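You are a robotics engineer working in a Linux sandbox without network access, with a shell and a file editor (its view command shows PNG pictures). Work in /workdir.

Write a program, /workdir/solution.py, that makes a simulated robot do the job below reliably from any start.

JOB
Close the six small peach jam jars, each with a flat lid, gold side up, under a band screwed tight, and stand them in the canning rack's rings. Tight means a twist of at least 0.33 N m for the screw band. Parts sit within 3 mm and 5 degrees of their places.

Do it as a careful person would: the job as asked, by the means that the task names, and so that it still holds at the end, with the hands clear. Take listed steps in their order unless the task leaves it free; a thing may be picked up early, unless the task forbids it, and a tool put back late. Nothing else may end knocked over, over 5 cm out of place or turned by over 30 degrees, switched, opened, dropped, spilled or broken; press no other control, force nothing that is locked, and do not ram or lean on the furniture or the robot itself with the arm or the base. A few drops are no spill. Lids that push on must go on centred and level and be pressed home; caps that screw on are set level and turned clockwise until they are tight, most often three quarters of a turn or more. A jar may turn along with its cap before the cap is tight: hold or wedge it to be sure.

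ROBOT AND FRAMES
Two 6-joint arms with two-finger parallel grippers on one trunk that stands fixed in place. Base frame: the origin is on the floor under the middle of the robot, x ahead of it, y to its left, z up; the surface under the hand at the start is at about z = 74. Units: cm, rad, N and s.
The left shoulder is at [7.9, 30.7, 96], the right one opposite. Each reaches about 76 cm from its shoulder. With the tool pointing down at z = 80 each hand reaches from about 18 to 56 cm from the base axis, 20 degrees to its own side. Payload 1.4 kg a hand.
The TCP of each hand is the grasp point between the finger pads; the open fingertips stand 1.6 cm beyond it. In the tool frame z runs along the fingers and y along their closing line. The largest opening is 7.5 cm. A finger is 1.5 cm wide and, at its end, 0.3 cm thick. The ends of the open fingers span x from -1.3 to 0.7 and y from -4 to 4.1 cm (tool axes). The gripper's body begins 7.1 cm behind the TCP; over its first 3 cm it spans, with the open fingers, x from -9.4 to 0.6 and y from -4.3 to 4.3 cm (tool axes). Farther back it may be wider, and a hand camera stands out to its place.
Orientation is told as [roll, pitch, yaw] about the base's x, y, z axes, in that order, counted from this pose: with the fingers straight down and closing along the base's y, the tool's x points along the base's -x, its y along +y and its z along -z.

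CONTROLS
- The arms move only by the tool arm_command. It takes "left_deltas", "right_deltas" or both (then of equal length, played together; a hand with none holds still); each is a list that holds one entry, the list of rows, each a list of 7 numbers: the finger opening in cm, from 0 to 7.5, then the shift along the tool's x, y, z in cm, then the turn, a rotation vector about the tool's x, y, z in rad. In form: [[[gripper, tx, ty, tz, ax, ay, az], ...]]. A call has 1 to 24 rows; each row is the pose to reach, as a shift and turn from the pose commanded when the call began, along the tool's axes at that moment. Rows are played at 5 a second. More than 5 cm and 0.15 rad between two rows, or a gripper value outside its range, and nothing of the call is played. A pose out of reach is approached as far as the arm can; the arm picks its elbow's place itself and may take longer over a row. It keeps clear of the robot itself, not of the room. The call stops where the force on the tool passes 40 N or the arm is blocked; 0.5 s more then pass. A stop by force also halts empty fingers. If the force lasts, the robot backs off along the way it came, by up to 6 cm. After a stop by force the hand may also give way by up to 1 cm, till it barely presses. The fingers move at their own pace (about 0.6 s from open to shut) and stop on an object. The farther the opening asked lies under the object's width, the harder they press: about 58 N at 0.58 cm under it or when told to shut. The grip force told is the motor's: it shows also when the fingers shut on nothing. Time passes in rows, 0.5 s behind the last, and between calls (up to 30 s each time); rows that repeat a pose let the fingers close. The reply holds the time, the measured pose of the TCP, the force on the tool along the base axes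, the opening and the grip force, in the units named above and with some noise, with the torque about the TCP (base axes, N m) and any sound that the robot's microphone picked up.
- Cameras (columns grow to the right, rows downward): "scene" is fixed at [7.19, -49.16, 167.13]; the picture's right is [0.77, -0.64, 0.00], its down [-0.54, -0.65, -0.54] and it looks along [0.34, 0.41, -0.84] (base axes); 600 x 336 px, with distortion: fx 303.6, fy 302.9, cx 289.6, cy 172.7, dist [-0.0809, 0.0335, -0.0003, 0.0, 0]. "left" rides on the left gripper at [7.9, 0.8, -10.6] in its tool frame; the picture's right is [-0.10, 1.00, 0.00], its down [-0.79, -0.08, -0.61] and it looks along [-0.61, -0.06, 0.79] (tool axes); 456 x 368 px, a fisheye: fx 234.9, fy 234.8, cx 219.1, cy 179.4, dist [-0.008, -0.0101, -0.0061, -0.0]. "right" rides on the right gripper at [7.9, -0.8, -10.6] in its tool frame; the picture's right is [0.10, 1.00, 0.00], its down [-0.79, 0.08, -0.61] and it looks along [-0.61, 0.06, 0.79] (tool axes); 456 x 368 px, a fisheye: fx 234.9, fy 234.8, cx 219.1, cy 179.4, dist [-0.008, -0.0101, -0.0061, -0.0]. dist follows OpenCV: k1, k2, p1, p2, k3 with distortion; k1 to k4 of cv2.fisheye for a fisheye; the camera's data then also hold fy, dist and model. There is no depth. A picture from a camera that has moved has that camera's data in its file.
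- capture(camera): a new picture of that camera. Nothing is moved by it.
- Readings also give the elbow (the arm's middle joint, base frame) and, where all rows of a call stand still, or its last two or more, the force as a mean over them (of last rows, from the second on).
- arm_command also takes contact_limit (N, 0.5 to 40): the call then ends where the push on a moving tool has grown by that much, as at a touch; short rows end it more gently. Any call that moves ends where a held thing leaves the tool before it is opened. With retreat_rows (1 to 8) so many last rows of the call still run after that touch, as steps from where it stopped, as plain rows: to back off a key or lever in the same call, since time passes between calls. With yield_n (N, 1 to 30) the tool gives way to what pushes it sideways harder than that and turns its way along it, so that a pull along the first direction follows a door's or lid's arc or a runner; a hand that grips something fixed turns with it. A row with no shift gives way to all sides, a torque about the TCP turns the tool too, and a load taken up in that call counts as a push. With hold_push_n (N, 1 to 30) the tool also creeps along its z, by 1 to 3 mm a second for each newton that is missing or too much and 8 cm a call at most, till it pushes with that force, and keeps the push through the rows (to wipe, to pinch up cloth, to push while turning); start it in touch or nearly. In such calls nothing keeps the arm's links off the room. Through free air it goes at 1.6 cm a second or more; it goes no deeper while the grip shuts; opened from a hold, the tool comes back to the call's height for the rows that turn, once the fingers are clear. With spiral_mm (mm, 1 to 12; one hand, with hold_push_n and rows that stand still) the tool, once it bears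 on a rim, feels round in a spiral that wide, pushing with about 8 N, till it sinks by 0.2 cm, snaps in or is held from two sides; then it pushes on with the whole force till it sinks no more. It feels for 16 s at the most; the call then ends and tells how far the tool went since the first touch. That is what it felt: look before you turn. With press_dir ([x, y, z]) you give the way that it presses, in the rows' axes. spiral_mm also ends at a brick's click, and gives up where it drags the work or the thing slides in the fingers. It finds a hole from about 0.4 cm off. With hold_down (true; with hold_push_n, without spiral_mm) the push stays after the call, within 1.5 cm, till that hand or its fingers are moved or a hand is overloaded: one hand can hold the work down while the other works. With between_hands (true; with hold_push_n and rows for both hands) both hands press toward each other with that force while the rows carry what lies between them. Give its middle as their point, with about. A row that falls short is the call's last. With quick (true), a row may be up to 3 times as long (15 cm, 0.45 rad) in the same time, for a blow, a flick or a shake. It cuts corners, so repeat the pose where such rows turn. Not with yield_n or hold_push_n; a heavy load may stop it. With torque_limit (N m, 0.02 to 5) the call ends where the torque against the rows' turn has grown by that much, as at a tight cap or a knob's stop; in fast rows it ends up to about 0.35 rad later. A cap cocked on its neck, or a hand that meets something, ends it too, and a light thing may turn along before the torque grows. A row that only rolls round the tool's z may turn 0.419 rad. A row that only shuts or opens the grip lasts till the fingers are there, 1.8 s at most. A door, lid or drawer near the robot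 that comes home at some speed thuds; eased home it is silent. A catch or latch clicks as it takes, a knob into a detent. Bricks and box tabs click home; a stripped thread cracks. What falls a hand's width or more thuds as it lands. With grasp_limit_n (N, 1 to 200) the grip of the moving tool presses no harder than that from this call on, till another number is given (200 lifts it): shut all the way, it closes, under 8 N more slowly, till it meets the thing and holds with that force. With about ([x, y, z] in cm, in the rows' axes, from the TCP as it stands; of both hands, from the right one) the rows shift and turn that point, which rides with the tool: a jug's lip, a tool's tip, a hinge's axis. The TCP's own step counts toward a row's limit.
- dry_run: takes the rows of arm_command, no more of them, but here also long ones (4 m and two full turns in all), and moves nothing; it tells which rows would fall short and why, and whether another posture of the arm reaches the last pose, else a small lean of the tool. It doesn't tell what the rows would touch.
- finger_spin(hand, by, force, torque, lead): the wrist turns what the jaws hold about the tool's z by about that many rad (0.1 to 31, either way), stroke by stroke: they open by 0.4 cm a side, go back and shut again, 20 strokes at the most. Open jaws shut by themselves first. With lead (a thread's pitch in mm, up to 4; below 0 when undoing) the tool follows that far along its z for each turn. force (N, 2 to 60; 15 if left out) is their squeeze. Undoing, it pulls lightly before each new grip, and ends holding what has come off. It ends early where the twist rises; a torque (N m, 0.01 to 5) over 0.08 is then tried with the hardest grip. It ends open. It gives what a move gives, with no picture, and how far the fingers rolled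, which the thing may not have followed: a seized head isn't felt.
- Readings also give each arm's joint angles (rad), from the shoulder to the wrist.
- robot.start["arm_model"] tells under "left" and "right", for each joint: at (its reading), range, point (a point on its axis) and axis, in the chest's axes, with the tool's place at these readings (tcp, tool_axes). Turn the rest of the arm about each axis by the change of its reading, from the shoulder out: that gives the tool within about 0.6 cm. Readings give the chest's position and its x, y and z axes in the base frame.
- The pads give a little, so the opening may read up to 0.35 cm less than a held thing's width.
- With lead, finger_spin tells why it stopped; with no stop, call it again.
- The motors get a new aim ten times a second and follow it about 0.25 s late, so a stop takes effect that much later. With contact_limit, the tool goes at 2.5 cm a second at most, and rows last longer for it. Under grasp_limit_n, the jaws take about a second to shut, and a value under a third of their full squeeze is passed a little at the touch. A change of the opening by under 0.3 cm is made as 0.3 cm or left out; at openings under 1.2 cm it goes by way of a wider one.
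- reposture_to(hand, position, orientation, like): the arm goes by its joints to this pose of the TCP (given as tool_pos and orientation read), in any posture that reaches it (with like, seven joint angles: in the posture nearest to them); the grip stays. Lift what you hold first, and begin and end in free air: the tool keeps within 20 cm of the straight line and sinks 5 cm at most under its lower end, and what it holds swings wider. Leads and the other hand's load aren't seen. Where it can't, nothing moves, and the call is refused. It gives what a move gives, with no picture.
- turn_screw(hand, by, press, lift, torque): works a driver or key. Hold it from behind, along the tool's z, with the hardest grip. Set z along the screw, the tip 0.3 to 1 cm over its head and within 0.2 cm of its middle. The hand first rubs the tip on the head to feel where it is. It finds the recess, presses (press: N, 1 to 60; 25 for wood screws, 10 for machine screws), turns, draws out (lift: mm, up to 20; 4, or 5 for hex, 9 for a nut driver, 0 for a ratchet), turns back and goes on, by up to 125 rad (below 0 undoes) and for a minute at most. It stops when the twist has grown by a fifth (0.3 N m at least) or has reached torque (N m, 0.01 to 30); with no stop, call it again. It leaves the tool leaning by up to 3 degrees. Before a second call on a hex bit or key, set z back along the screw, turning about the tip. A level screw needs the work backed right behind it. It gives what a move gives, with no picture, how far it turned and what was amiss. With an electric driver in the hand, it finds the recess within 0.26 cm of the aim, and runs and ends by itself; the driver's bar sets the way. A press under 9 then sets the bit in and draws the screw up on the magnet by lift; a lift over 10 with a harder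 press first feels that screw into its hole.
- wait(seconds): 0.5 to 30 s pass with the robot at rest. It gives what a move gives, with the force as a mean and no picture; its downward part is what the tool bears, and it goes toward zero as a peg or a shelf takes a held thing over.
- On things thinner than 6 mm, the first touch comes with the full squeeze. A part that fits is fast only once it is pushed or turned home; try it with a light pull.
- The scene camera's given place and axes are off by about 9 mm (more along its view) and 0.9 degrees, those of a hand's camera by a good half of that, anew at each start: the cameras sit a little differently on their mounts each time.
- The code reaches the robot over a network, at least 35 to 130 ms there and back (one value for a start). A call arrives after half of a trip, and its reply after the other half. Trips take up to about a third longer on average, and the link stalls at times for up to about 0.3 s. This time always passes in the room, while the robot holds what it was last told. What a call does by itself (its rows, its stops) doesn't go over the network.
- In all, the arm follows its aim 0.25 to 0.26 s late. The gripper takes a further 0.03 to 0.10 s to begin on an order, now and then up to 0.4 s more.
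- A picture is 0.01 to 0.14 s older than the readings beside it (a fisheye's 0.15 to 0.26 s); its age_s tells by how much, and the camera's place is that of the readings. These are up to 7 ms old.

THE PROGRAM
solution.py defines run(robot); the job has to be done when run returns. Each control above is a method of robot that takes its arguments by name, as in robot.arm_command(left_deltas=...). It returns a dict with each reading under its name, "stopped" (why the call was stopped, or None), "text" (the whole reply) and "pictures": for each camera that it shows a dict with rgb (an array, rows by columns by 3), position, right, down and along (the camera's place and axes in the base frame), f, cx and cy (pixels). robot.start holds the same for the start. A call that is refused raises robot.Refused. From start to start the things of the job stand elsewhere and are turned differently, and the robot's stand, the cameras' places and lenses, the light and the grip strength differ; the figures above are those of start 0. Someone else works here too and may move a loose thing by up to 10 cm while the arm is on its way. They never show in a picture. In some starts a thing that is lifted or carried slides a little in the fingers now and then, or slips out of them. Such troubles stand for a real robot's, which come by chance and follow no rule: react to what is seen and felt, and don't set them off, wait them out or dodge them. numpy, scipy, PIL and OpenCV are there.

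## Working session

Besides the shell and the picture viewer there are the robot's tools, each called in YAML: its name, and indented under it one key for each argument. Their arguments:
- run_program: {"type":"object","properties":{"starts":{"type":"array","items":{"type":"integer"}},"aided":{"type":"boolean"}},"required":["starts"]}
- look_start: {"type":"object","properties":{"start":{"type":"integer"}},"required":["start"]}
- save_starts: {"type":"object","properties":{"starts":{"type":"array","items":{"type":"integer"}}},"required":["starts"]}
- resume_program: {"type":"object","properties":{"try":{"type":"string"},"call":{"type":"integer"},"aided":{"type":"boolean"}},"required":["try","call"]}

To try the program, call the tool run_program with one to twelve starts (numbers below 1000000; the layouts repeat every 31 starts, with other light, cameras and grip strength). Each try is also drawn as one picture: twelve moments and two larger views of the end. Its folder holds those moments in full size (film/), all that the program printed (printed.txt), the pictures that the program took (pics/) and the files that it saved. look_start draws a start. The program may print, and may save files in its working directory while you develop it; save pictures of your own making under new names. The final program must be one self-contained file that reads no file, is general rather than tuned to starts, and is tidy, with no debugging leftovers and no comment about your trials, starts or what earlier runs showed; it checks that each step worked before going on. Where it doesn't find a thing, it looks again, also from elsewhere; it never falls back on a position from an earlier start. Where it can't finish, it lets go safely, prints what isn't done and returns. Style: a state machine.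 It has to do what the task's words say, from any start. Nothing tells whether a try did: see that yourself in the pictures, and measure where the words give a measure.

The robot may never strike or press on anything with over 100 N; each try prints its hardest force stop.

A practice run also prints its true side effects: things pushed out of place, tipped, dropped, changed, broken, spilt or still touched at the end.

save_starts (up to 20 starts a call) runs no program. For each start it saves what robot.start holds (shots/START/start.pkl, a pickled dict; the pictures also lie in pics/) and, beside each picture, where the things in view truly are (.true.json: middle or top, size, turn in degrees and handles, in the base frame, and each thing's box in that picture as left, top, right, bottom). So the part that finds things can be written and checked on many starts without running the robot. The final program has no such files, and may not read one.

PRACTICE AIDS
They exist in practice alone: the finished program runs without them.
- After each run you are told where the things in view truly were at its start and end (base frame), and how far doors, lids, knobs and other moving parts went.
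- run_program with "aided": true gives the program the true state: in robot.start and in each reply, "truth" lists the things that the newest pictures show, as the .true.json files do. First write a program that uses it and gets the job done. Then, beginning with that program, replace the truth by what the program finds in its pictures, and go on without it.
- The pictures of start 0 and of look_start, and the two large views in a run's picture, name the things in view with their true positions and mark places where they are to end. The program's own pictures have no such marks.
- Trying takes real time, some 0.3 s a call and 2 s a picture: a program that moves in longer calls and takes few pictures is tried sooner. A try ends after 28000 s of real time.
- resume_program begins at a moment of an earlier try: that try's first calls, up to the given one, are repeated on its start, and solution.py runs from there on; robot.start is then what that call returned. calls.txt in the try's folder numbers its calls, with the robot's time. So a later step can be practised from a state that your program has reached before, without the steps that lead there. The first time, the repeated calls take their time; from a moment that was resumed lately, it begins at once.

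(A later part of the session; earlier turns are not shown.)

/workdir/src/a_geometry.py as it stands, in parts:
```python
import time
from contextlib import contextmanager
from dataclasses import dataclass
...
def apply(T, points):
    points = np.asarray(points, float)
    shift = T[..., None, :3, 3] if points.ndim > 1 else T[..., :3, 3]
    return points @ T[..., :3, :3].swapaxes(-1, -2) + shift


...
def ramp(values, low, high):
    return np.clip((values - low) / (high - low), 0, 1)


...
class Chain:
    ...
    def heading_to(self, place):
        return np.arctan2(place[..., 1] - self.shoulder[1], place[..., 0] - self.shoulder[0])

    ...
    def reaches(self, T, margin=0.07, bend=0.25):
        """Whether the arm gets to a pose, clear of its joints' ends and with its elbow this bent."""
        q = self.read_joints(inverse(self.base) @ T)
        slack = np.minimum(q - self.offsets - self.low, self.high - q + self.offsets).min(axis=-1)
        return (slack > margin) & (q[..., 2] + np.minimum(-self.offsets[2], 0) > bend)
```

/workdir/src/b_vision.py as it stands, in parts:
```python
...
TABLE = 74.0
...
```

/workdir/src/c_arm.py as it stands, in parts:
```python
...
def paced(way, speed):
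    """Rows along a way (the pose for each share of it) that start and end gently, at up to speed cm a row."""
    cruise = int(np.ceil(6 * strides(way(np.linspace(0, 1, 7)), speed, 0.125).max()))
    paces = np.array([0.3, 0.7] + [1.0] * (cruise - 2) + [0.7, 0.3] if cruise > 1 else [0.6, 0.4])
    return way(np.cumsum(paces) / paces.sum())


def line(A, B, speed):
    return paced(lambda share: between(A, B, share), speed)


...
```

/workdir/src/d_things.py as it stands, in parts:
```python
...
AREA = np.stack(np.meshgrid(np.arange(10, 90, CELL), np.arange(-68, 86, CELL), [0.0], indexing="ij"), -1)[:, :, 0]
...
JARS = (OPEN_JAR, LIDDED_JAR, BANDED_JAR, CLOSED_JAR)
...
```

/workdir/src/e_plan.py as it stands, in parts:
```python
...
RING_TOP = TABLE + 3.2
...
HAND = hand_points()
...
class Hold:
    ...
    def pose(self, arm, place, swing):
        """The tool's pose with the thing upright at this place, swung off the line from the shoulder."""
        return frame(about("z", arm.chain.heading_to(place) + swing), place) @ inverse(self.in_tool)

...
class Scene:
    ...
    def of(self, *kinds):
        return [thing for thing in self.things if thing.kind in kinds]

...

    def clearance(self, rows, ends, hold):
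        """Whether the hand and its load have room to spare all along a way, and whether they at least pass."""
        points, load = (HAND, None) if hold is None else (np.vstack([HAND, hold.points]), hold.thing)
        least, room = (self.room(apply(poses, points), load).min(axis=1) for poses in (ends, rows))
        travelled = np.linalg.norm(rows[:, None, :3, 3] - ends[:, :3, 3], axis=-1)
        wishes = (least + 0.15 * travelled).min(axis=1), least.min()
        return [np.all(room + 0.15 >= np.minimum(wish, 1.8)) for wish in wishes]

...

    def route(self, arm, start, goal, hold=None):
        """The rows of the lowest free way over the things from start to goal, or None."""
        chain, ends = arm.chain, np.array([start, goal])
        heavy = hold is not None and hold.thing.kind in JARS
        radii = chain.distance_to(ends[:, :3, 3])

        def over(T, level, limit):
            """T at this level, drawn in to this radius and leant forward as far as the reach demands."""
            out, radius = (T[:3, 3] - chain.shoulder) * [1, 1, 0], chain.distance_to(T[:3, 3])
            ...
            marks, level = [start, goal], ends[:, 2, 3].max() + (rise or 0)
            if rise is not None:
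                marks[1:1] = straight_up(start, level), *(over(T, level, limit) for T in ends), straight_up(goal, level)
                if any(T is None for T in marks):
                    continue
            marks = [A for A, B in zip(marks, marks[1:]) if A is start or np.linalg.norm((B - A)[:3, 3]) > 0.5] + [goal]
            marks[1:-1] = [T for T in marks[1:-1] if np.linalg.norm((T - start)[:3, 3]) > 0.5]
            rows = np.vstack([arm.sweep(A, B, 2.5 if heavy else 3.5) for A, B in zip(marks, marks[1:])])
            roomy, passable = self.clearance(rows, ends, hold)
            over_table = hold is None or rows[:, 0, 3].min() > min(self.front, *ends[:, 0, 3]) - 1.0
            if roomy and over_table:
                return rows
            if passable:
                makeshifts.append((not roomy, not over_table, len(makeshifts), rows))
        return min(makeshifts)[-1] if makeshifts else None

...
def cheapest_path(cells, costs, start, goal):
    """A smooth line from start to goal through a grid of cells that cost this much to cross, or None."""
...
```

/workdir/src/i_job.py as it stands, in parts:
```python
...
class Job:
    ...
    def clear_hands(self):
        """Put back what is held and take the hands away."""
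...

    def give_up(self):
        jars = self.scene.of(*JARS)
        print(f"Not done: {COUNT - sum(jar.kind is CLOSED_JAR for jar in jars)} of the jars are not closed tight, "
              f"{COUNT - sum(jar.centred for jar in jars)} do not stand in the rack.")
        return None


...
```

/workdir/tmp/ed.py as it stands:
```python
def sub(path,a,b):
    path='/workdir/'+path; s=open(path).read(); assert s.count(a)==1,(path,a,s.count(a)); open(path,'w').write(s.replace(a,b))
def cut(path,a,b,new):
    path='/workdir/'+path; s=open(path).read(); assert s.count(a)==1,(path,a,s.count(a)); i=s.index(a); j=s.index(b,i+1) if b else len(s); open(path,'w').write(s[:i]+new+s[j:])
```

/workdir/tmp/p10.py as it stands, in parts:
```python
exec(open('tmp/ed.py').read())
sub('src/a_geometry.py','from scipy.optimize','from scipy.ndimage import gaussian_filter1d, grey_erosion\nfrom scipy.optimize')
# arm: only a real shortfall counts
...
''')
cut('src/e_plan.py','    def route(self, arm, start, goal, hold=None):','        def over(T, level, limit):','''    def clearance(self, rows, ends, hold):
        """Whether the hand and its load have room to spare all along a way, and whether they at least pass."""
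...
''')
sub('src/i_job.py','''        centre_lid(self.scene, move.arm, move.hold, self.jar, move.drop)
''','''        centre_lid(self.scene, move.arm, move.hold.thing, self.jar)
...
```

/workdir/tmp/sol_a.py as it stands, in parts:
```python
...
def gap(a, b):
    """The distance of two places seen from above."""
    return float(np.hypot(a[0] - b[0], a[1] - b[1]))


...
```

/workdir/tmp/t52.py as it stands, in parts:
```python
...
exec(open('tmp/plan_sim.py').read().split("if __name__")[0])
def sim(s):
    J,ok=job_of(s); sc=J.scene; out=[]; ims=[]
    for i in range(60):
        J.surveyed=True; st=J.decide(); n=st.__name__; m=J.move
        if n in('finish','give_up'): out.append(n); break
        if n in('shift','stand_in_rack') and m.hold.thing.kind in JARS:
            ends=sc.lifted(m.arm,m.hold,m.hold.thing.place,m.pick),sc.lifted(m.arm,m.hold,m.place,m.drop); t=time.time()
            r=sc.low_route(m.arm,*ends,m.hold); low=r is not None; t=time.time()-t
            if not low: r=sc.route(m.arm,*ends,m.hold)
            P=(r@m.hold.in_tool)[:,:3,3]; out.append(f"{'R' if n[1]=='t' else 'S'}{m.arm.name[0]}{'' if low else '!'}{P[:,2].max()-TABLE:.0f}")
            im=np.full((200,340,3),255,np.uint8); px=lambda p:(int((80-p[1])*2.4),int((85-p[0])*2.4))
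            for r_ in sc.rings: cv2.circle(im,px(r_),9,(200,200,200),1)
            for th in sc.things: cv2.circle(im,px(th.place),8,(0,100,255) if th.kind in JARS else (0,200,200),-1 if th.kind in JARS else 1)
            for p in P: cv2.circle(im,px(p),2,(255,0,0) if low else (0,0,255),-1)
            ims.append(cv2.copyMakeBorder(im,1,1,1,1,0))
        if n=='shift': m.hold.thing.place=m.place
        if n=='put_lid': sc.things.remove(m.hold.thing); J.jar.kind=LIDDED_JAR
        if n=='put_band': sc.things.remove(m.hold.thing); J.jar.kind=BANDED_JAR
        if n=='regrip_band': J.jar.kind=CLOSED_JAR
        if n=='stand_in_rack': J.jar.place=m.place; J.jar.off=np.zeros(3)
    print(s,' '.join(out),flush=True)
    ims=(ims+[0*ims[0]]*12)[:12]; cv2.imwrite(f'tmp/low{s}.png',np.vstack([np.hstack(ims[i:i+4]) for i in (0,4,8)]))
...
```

View /workdir/tmp/a.png

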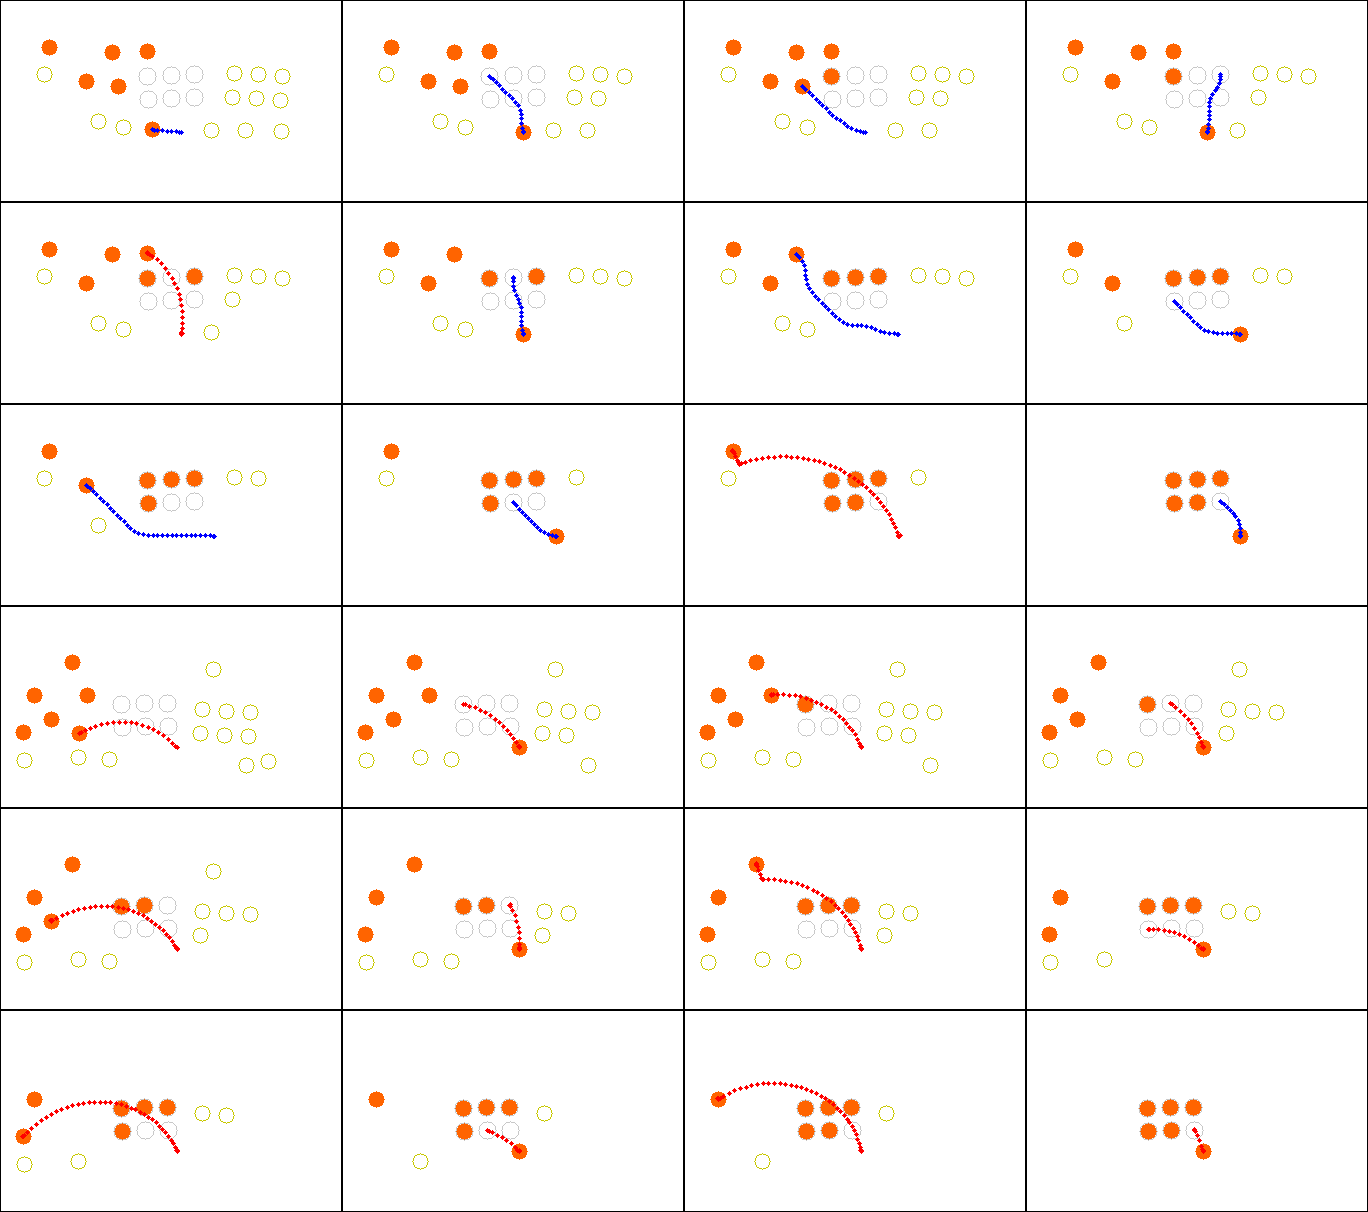

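```bash
cd /workdir && cat > tmp/p11.py <<'EOF'
exec(open('tmp/ed.py').read())
cut('src/e_plan.py','    def clearance(self, rows, ends, hold):','    def route(self, arm, start, goal, hold=None):','''    def clearance(self, poses, ends, hold):
        """For each pose of a way: whether the hand and its load have room to spare, and whether they at least pass."""
        points, load = (HAND, None) if hold is None else (np.vstack([HAND, hold.points]), hold.thing)
        least, room = (self.room(apply(T, points), load).min(axis=-1) for T in (ends, poses))
        travelled = np.linalg.norm(poses[..., None, :3, 3] - ends[:, :3, 3], axis=-1)
        return [room + 0.15 >= np.minimum(wish, 1.8) for wish in ((least + 0.15 * travelled).min(axis=-1), least.min())]

    def low_route(self, arm, start, goal, hold):
        """The rows that carry a jar close over the table, round the other jars rather than over them, or None."""
        chain, jar, ends = arm.chain, hold.thing, np.array([start, goal])
        held = ends @ hold.in_tool
        places = held[:, :3, 3]
        if jar.kind not in JARS or places[:, 2].max() > RING_TOP + 2.5 or gap(*places) < 3.0:
            return None
        swings = np.angle((held[:, 0, 0] + 1j * held[:, 1, 0]) / np.exp(1j * chain.heading_to(places)))

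        def poses_at(spots):
            behind, ahead = gap(spots, places[0]), gap(spots, places[1])
            return hold.pose(arm, spots, (swings[0] * ahead + swings[1] * behind) / (ahead + behind))

        cells = AREA[::4, ::4] + (RING_TOP + 1.8) * Z
        free = (cells[..., 0] > self.front) & chain.reaches(poses_at(cells), margin=0.2)
        free |= gap(cells[:, :, None], places).min(axis=-1) < 3.0
        costs = np.full(free.shape, np.inf)
        costs[free] = 8 - 7 * self.clearance(poses_at(cells[free]), ends, hold)[0]
        path = cheapest_path(cells, costs + 2 * ramp(self.room(cells + 6 * Z, jar), 7.5, 5.0), *places)
        if path is None:
            return None
        levels, run = np.arange(2.5, 17.0, 0.5), np.r_[0, np.cumsum(gap(path[1:], path[:-1]))]
        path[:, 2] = TABLE
        roomy = self.clearance(poses_at(path[:, None] + levels[:, None] * Z), ends, hold)[0]
        needs = np.where(roomy, levels[0], levels + 0.5).max(axis=1)
        path[:, 2] += np.max(needs - 0.8 * np.maximum(np.abs(run - run[:, None]) - 2.0, 0), axis=1)

        def way(share):
            return poses_at(np.stack([np.interp(share * run[-1], run, values) for values in path.T], axis=-1))

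        first, last = way(np.array([0.0, 1.0]))
        rows = np.vstack([line(start, first, 1.5), paced(way, 2.0), line(last, goal, 1.5)])
        return rows if (chain.reaches(rows, 0.02, 0.15) & self.clearance(rows, ends, hold)[0]).all() else None

''')
sub('src/e_plan.py','roomy, passable = self.clearance(rows, ends, hold)','roomy, passable = map(all, self.clearance(rows, ends, hold))')
EOF
python tmp/p11.py; sed -i 's/{P\[:,2\].max()-TABLE:.0f}/{P[:,2].max()-TABLE:.0f}\/{P[:,2].mean()-TABLE:.0f}/' tmp/t52.py; time python tmp/t52.py 0 1 2 3 5 6 8 10 12 13 14 19;  python -c "
import cv2,numpy as np
cv2.imwrite('tmp/a.png',np.vstack([cv2.imread(f'tmp/low{s}.png') for s in (6,14)]))"
```

```text
0 Sl4/3 Rr5/4 Sl5/4 Rl5/4 Sl5/4 Rl5/4 Sl4/3 Rl5/4 Sl5/3 Rl!8/7 Sl4/3 Rr5/4 finish
1 Sl4/3 Rl5/4 Sl5/4 Rl5/4 Sl5/4 Rl5/4 Sl4/3 Rl5/4 Sl4/3 Rl5/4 Sl2/2 Rl5/4 finish
2 Sl5/4 Rl5/4 Sl5/4 Rl5/4 Sl5/4 Rl5/4 Sl5/4 Rl5/4 Sl5/4 Rl5/4 Sl5/4 Rl5/4 finish
3 Sl5/4 Rl5/4 Sl5/4 Rl5/4 Sl5/4 Rr5/4 Sl5/3 Rl5/4 Sl4/3 Rl5/4 Sl12/6 Rr5/4 finish
5 Sl2/2 Rl5/5 Sl5/4 Rr5/5 Sl6/4 Rl5/5 Sl5/4 Rl5/4 Sl2/2 Rl5/4 Sl8/4 Rr5/4 finish
6 Sl4/3 Rl5/5 Sl4/4 Rl5/4 Sl5/4 Rl5/4 Sl5/3 Rl5/3 Sl16/6 Rl5/4 Sl!15/13 Rl5/4 finish
8 Sl5/4 Rl5/4 Sl5/4 Rr5/4 Sl5/4 Rr5/4 Sl5/4 Rr5/4 Sl6/4 Rl12/8 Sl12/7 Rr5/4 finish
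10 Sl5/4 Rl5/5 Sl5/4 Rl5/4 Sl5/4 Rl5/4 Sl5/4 Rl5/4 Sl5/4 Rl5/4 Sl12/7 Rl5/4 finish
12 Sl4/3 Rl5/4 Sr!10/7 Rr5/5 Sl4/3 Rr5/4 Sl4/3 Rl5/4 Sl2/2 Rr5/4 Sl!15/13 Rr5/4 finish
13 Sl5/5 Rl5/5 Sl5/4 Rl5/4 Sl5/4 Rl5/5 Sl5/4 Rl5/5 Sl5/4 Rl5/5 Sl12/7 give_up
14 Sl!6/5 Rl!11/9 Sl!12/10 Rl!11/9 Sl!12/11 Rl!11/9 Sl!14/11 Rl!11/9 Sl!13/11 Rl!11/9 Sl!15/12 Rl!11/8 finish
19 Sl!7/6 Rl5/4 Sr5/4 Rr5/4 Sl5/4 Rr5/4 Sl5/4 Rr5/4 Sl5/3 Rr5/4 Sl12/7 Rr5/4 finish
real	0m45.443s
user	0m44.499s
sys	0m1.103s
```

View /workdir/tmp/a.png

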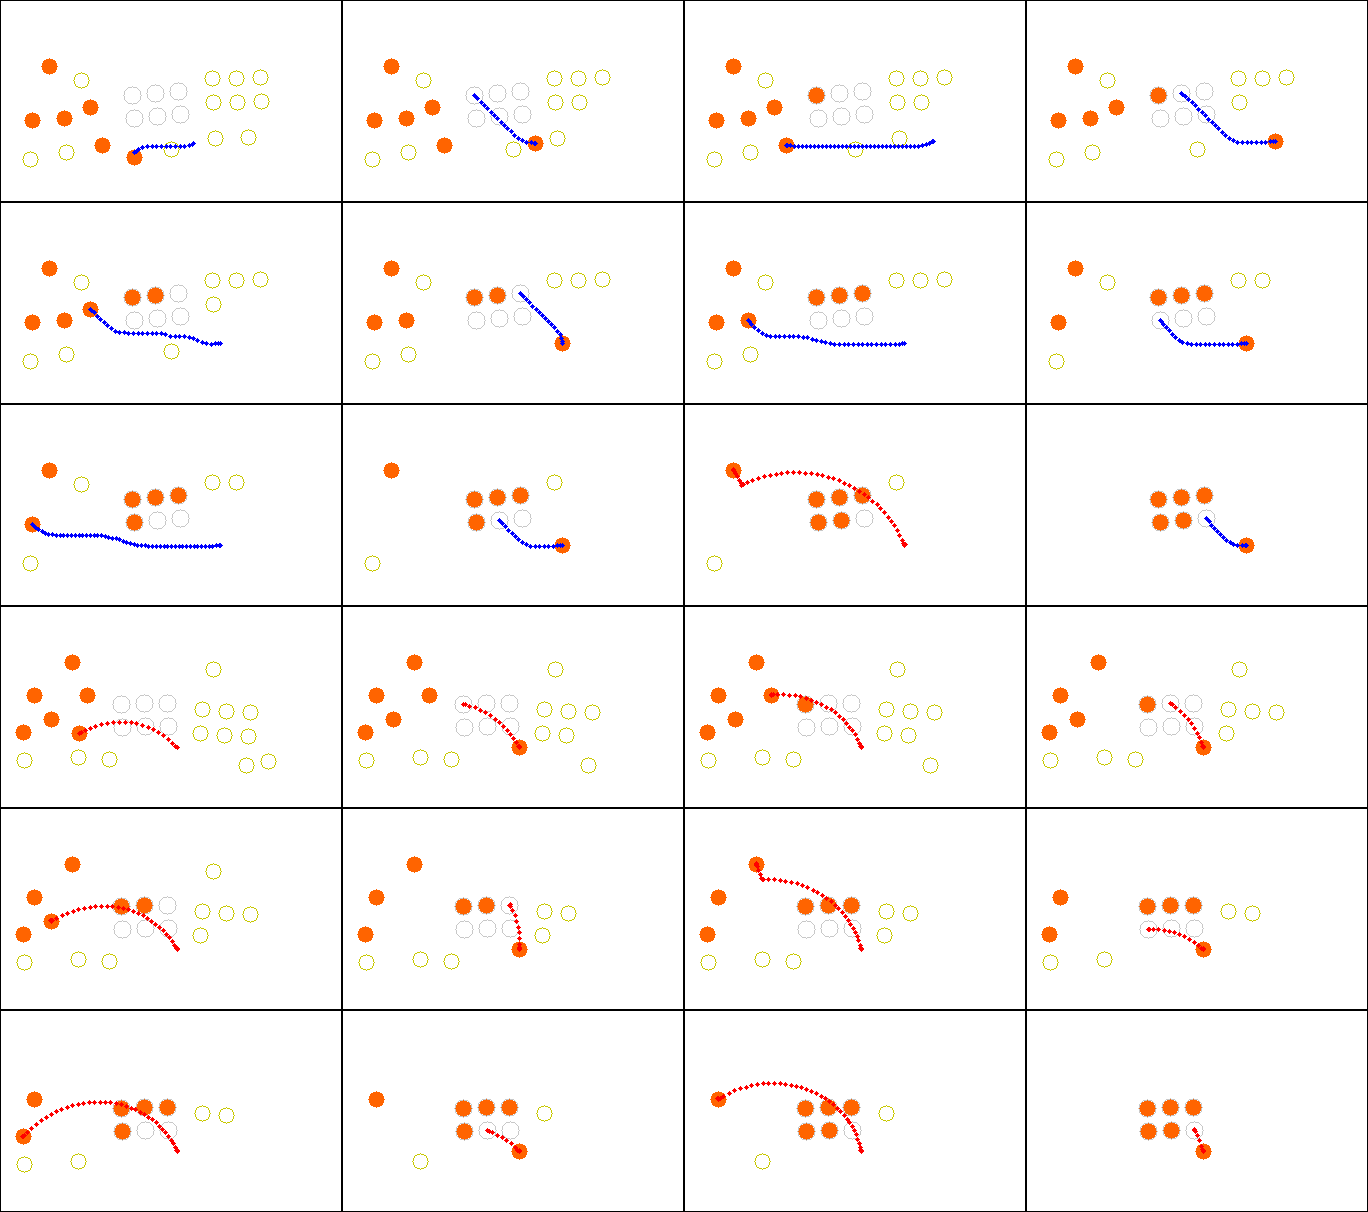

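```bash
cd /workdir && sed 's/        return rows if (chain.reaches(rows, 0.02, 0.15)/        print("needs",needs[[0,1,2,-3,-2,-1]],needs.max(),"reach",np.flatnonzero(~chain.reaches(rows,.02,.15)),[np.flatnonzero(~x) for x in self.clearance(rows,ends,hold)],len(rows),swings,self.room(apply(ends,HAND),jar).min(axis=1))\n&/' src/e_plan.py > tmp/e_dbg.py; python - <<'EOF'
import sys; sys.argv=['x']
src=open('tmp/t52.py').read()
exec(src.replace("def sim(s):","exec(open('tmp/e_dbg.py').read())\ndef sim(s):"))
sim(14)
EOF
```

```text
needs [2.5 2.5 2.5 5.  5.  5. ] 5.0 reach [] [array([25, 26]), array([], dtype=int64)] 29 [ 0. -0.] [5.07 3.64]
needs [4.5 4.5 5.  5.  5.  4.5] 5.0 reach [] [array([2]), array([], dtype=int64)] 24 [-0.  0.] [3.71 8.7 ]
needs [2.5 2.5 2.5 5.  5.  5. ] 5.0 reach [] [array([29, 30]), array([], dtype=int64)] 33 [ 0. -0.] [3.96 3.64]
needs [4.5 4.5 5.  5.  5.  4.5] 5.0 reach [] [array([2]), array([], dtype=int64)] 20 [-0. -0.] [3.71 1.93]
needs [2.5 2.5 2.5 5.  5.  5. ] 5.0 reach [] [array([33, 34]), array([], dtype=int64)] 37 [ 0. -0.] [4.6  3.64]
needs [4.5 4.5 5.  5.  5.  4.5] 5.0 reach [] [array([2]), array([], dtype=int64)] 18 [-0.  0.] [3.71 2.27]
needs [2.5 2.5 2.5 5.  5.  5. ] 5.0 reach [] [array([37, 38]), array([], dtype=int64)] 41 [ 0.   -0.25] [7.35 2.13]
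needs [4.5 4.5 5.  5.  5.  4.5] 5.0 reach [] [array([2]), array([], dtype=int64)] 22 [-0.  0.] [3.71 5.15]
needs [2.5 2.5 2.5 5.  5.  5. ] 17.0 reach [] [array([27, 28, 29, 30, 31, 32, 47, 48]), array([28, 29, 30, 31, 32])] 51 [ 0. -0.] [6.09 3.64]
needs [4.5 4.5 5.  5.  5.  4.5] 5.0 reach [] [array([2]), array([], dtype=int64)] 17 [-0.  0.] [3.71 2.04]
needs [2.5 2.5 2.5 2.5 2.5 5. ] 17.0 reach [] [array([25, 26, 27, 28, 29, 30, 31, 32, 33, 34, 35, 36, 37, 38, 52]), array([25, 26, 27, 28, 29, 30, 31, 32, 33, 34, 35, 36, 37, 38])] 55 [ 0.   -0.25] [6.21 2.83]
needs [4.5 4.5 5.  5.  5.  4.5] 5.0 reach [] [array([2]), array([], dtype=int64)] 14 [-0.  0.] [3.71 2.61]
14 Sl!6/5 Rl!11/9 Sl!12/10 Rl!11/9 Sl!12/11 Rl!11/9 Sl!14/11 Rl!11/9 Sl!13/11 Rl!11/9 Sl!15/12 Rl!11/8 finish
```

```bash
cd /workdir && cat > tmp/p12.py <<'EOF'
exec(open('tmp/ed.py').read())
sub('src/e_plan.py','def clearance(self, poses, ends, hold):','def clearance(self, poses, ends, hold, spare=1.8):')
sub('src/e_plan.py','np.minimum(wish, 1.8) for wish','np.minimum(wish, spare) for wish')
sub('src/e_plan.py','''        costs[free] = 8 - 7 * self.clearance(poses_at(cells[free]), ends, hold)[0]
''','''        low, high = (self.clearance(poses_at(cells[free] + rise * Z), ends, hold)[0] for rise in (0.0, 7.5))
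        costs[free] = np.select([low, high], [1.0, 8.0], 60.0)
''')
sub('src/e_plan.py','self.clearance(rows, ends, hold)[0]).all() else None','self.clearance(rows, ends, hold, 1.3)[0]).all() else None')
EOF
python tmp/p12.py; time python tmp/t52.py 0 3 6 8 12 13 14 19; python tmp/fake.py 0 3 6 14
```

```text
0 Sl4/3 Rr5/4 Sl5/4 Rl5/4 Sl5/4 Rl5/4 Sl4/3 Rl5/4 Sl5/3 Rl5/4 Sl4/3 Rr5/4 finish
3 Sl5/4 Rl5/4 Sl5/4 Rl5/4 Sl5/4 Rr5/4 Sl5/3 Rl5/4 Sl4/3 Rl5/4 Sl12/6 Rr5/4 finish
6 Sl4/3 Rl5/5 Sl4/4 Rl5/4 Sl5/4 Rl5/4 Sl5/3 Rl5/3 Sl12/5 Rl5/4 Sl12/6 Rl5/4 finish
8 Sl5/4 Rl5/4 Sl5/4 Rr5/4 Sl5/4 Rr5/4 Sl5/4 Rr5/4 Sl6/4 Rl12/8 Sl12/7 Rr5/4 finish
12 Sl4/3 Rl5/4 Sr5/4 Rr5/5 Sl4/3 Rr5/4 Sl4/3 Rl5/4 Sl2/2 Rr5/4 Sl4/3 Rr5/4 finish
13 Sl5/5 Rl5/5 Sl5/4 Rl5/4 Sl5/4 Rl5/5 Sl5/4 Rl5/5 Sl5/4 Rl5/5 Sl12/7 give_up
14 Sl5/4 Rl!11/9 Sl5/5 Rl!11/9 Sl5/4 Rl!11/9 Sl5/4 Rl!11/9 Sl12/6 Rl!11/9 Sl12/7 Rl!11/8 finish
19 Sl5/4 Rl5/4 Sr5/4 Rr5/4 Sl5/4 Rr5/4 Sl5/4 Rr5/4 Sl5/3 Rr5/4 Sl12/7 Rr5/4 finish
All six jars are closed tight and stand in the rack.
0 calls 799 5s
All six jars are closed tight and stand in the rack.
3 calls 827 5s
All six jars are closed tight and stand in the rack.
6 calls 850 6s
All six jars are closed tight and stand in the rack.
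14 calls 913 13s
real	0m43.200s
user	0m41.201s
sys	0m1.245s
```

```bash
cd /workdir && cat > tmp/p13.py <<'EOF'
exec(open('tmp/ed.py').read())
sub('src/e_plan.py','''        return rows if (chain.reaches(rows, 0.02, 0.15) & self.clearance(rows, ends, hold, 1.3)[0]).all() else None
''','''        passable = chain.reaches(rows, 0.02, 0.15) & self.clearance(rows, ends, hold, 1.3)[1]
        return rows if passable.all() and roomy[:, -1].all() else None
''')
cut('src/i_job.py','    def give_up(self):','        jars = self.scene.of(*JARS)\n        print','''    def give_up(self):
        for self.recoveries in (1, 2, 3):
            with suppress(Setback):
                self.clear_hands()
                break
''')
sub('src/a_geometry.py','import contextmanager','import contextmanager, suppress')
EOF
python tmp/p13.py; python tmp/t52.py 8 14; python tmp/fake.py 5 14; echo '{"cache":false,"extra":true,"max_calls":1700,"max_setbacks":4}' > dev/cfg.json && ./build.sh dev/e_job.py
```

```text
8 Sl5/4 Rl5/4 Sl5/4 Rr5/4 Sl5/4 Rr5/4 Sl5/4 Rr5/4 Sl6/4 Rl12/8 Sl12/7 Rr5/4 finish
14 Sl5/4 Rl5/5 Sl5/5 Rl5/5 Sl5/4 Rl5/5 Sl5/4 Rl5/5 Sl12/6 Rl5/5 Sl12/7 Rl5/5 finish
All six jars are closed tight and stand in the rack.
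5 calls 821 6s
All six jars are closed tight and stand in the rack.
14 calls 912 13s
2178 solution.py
```

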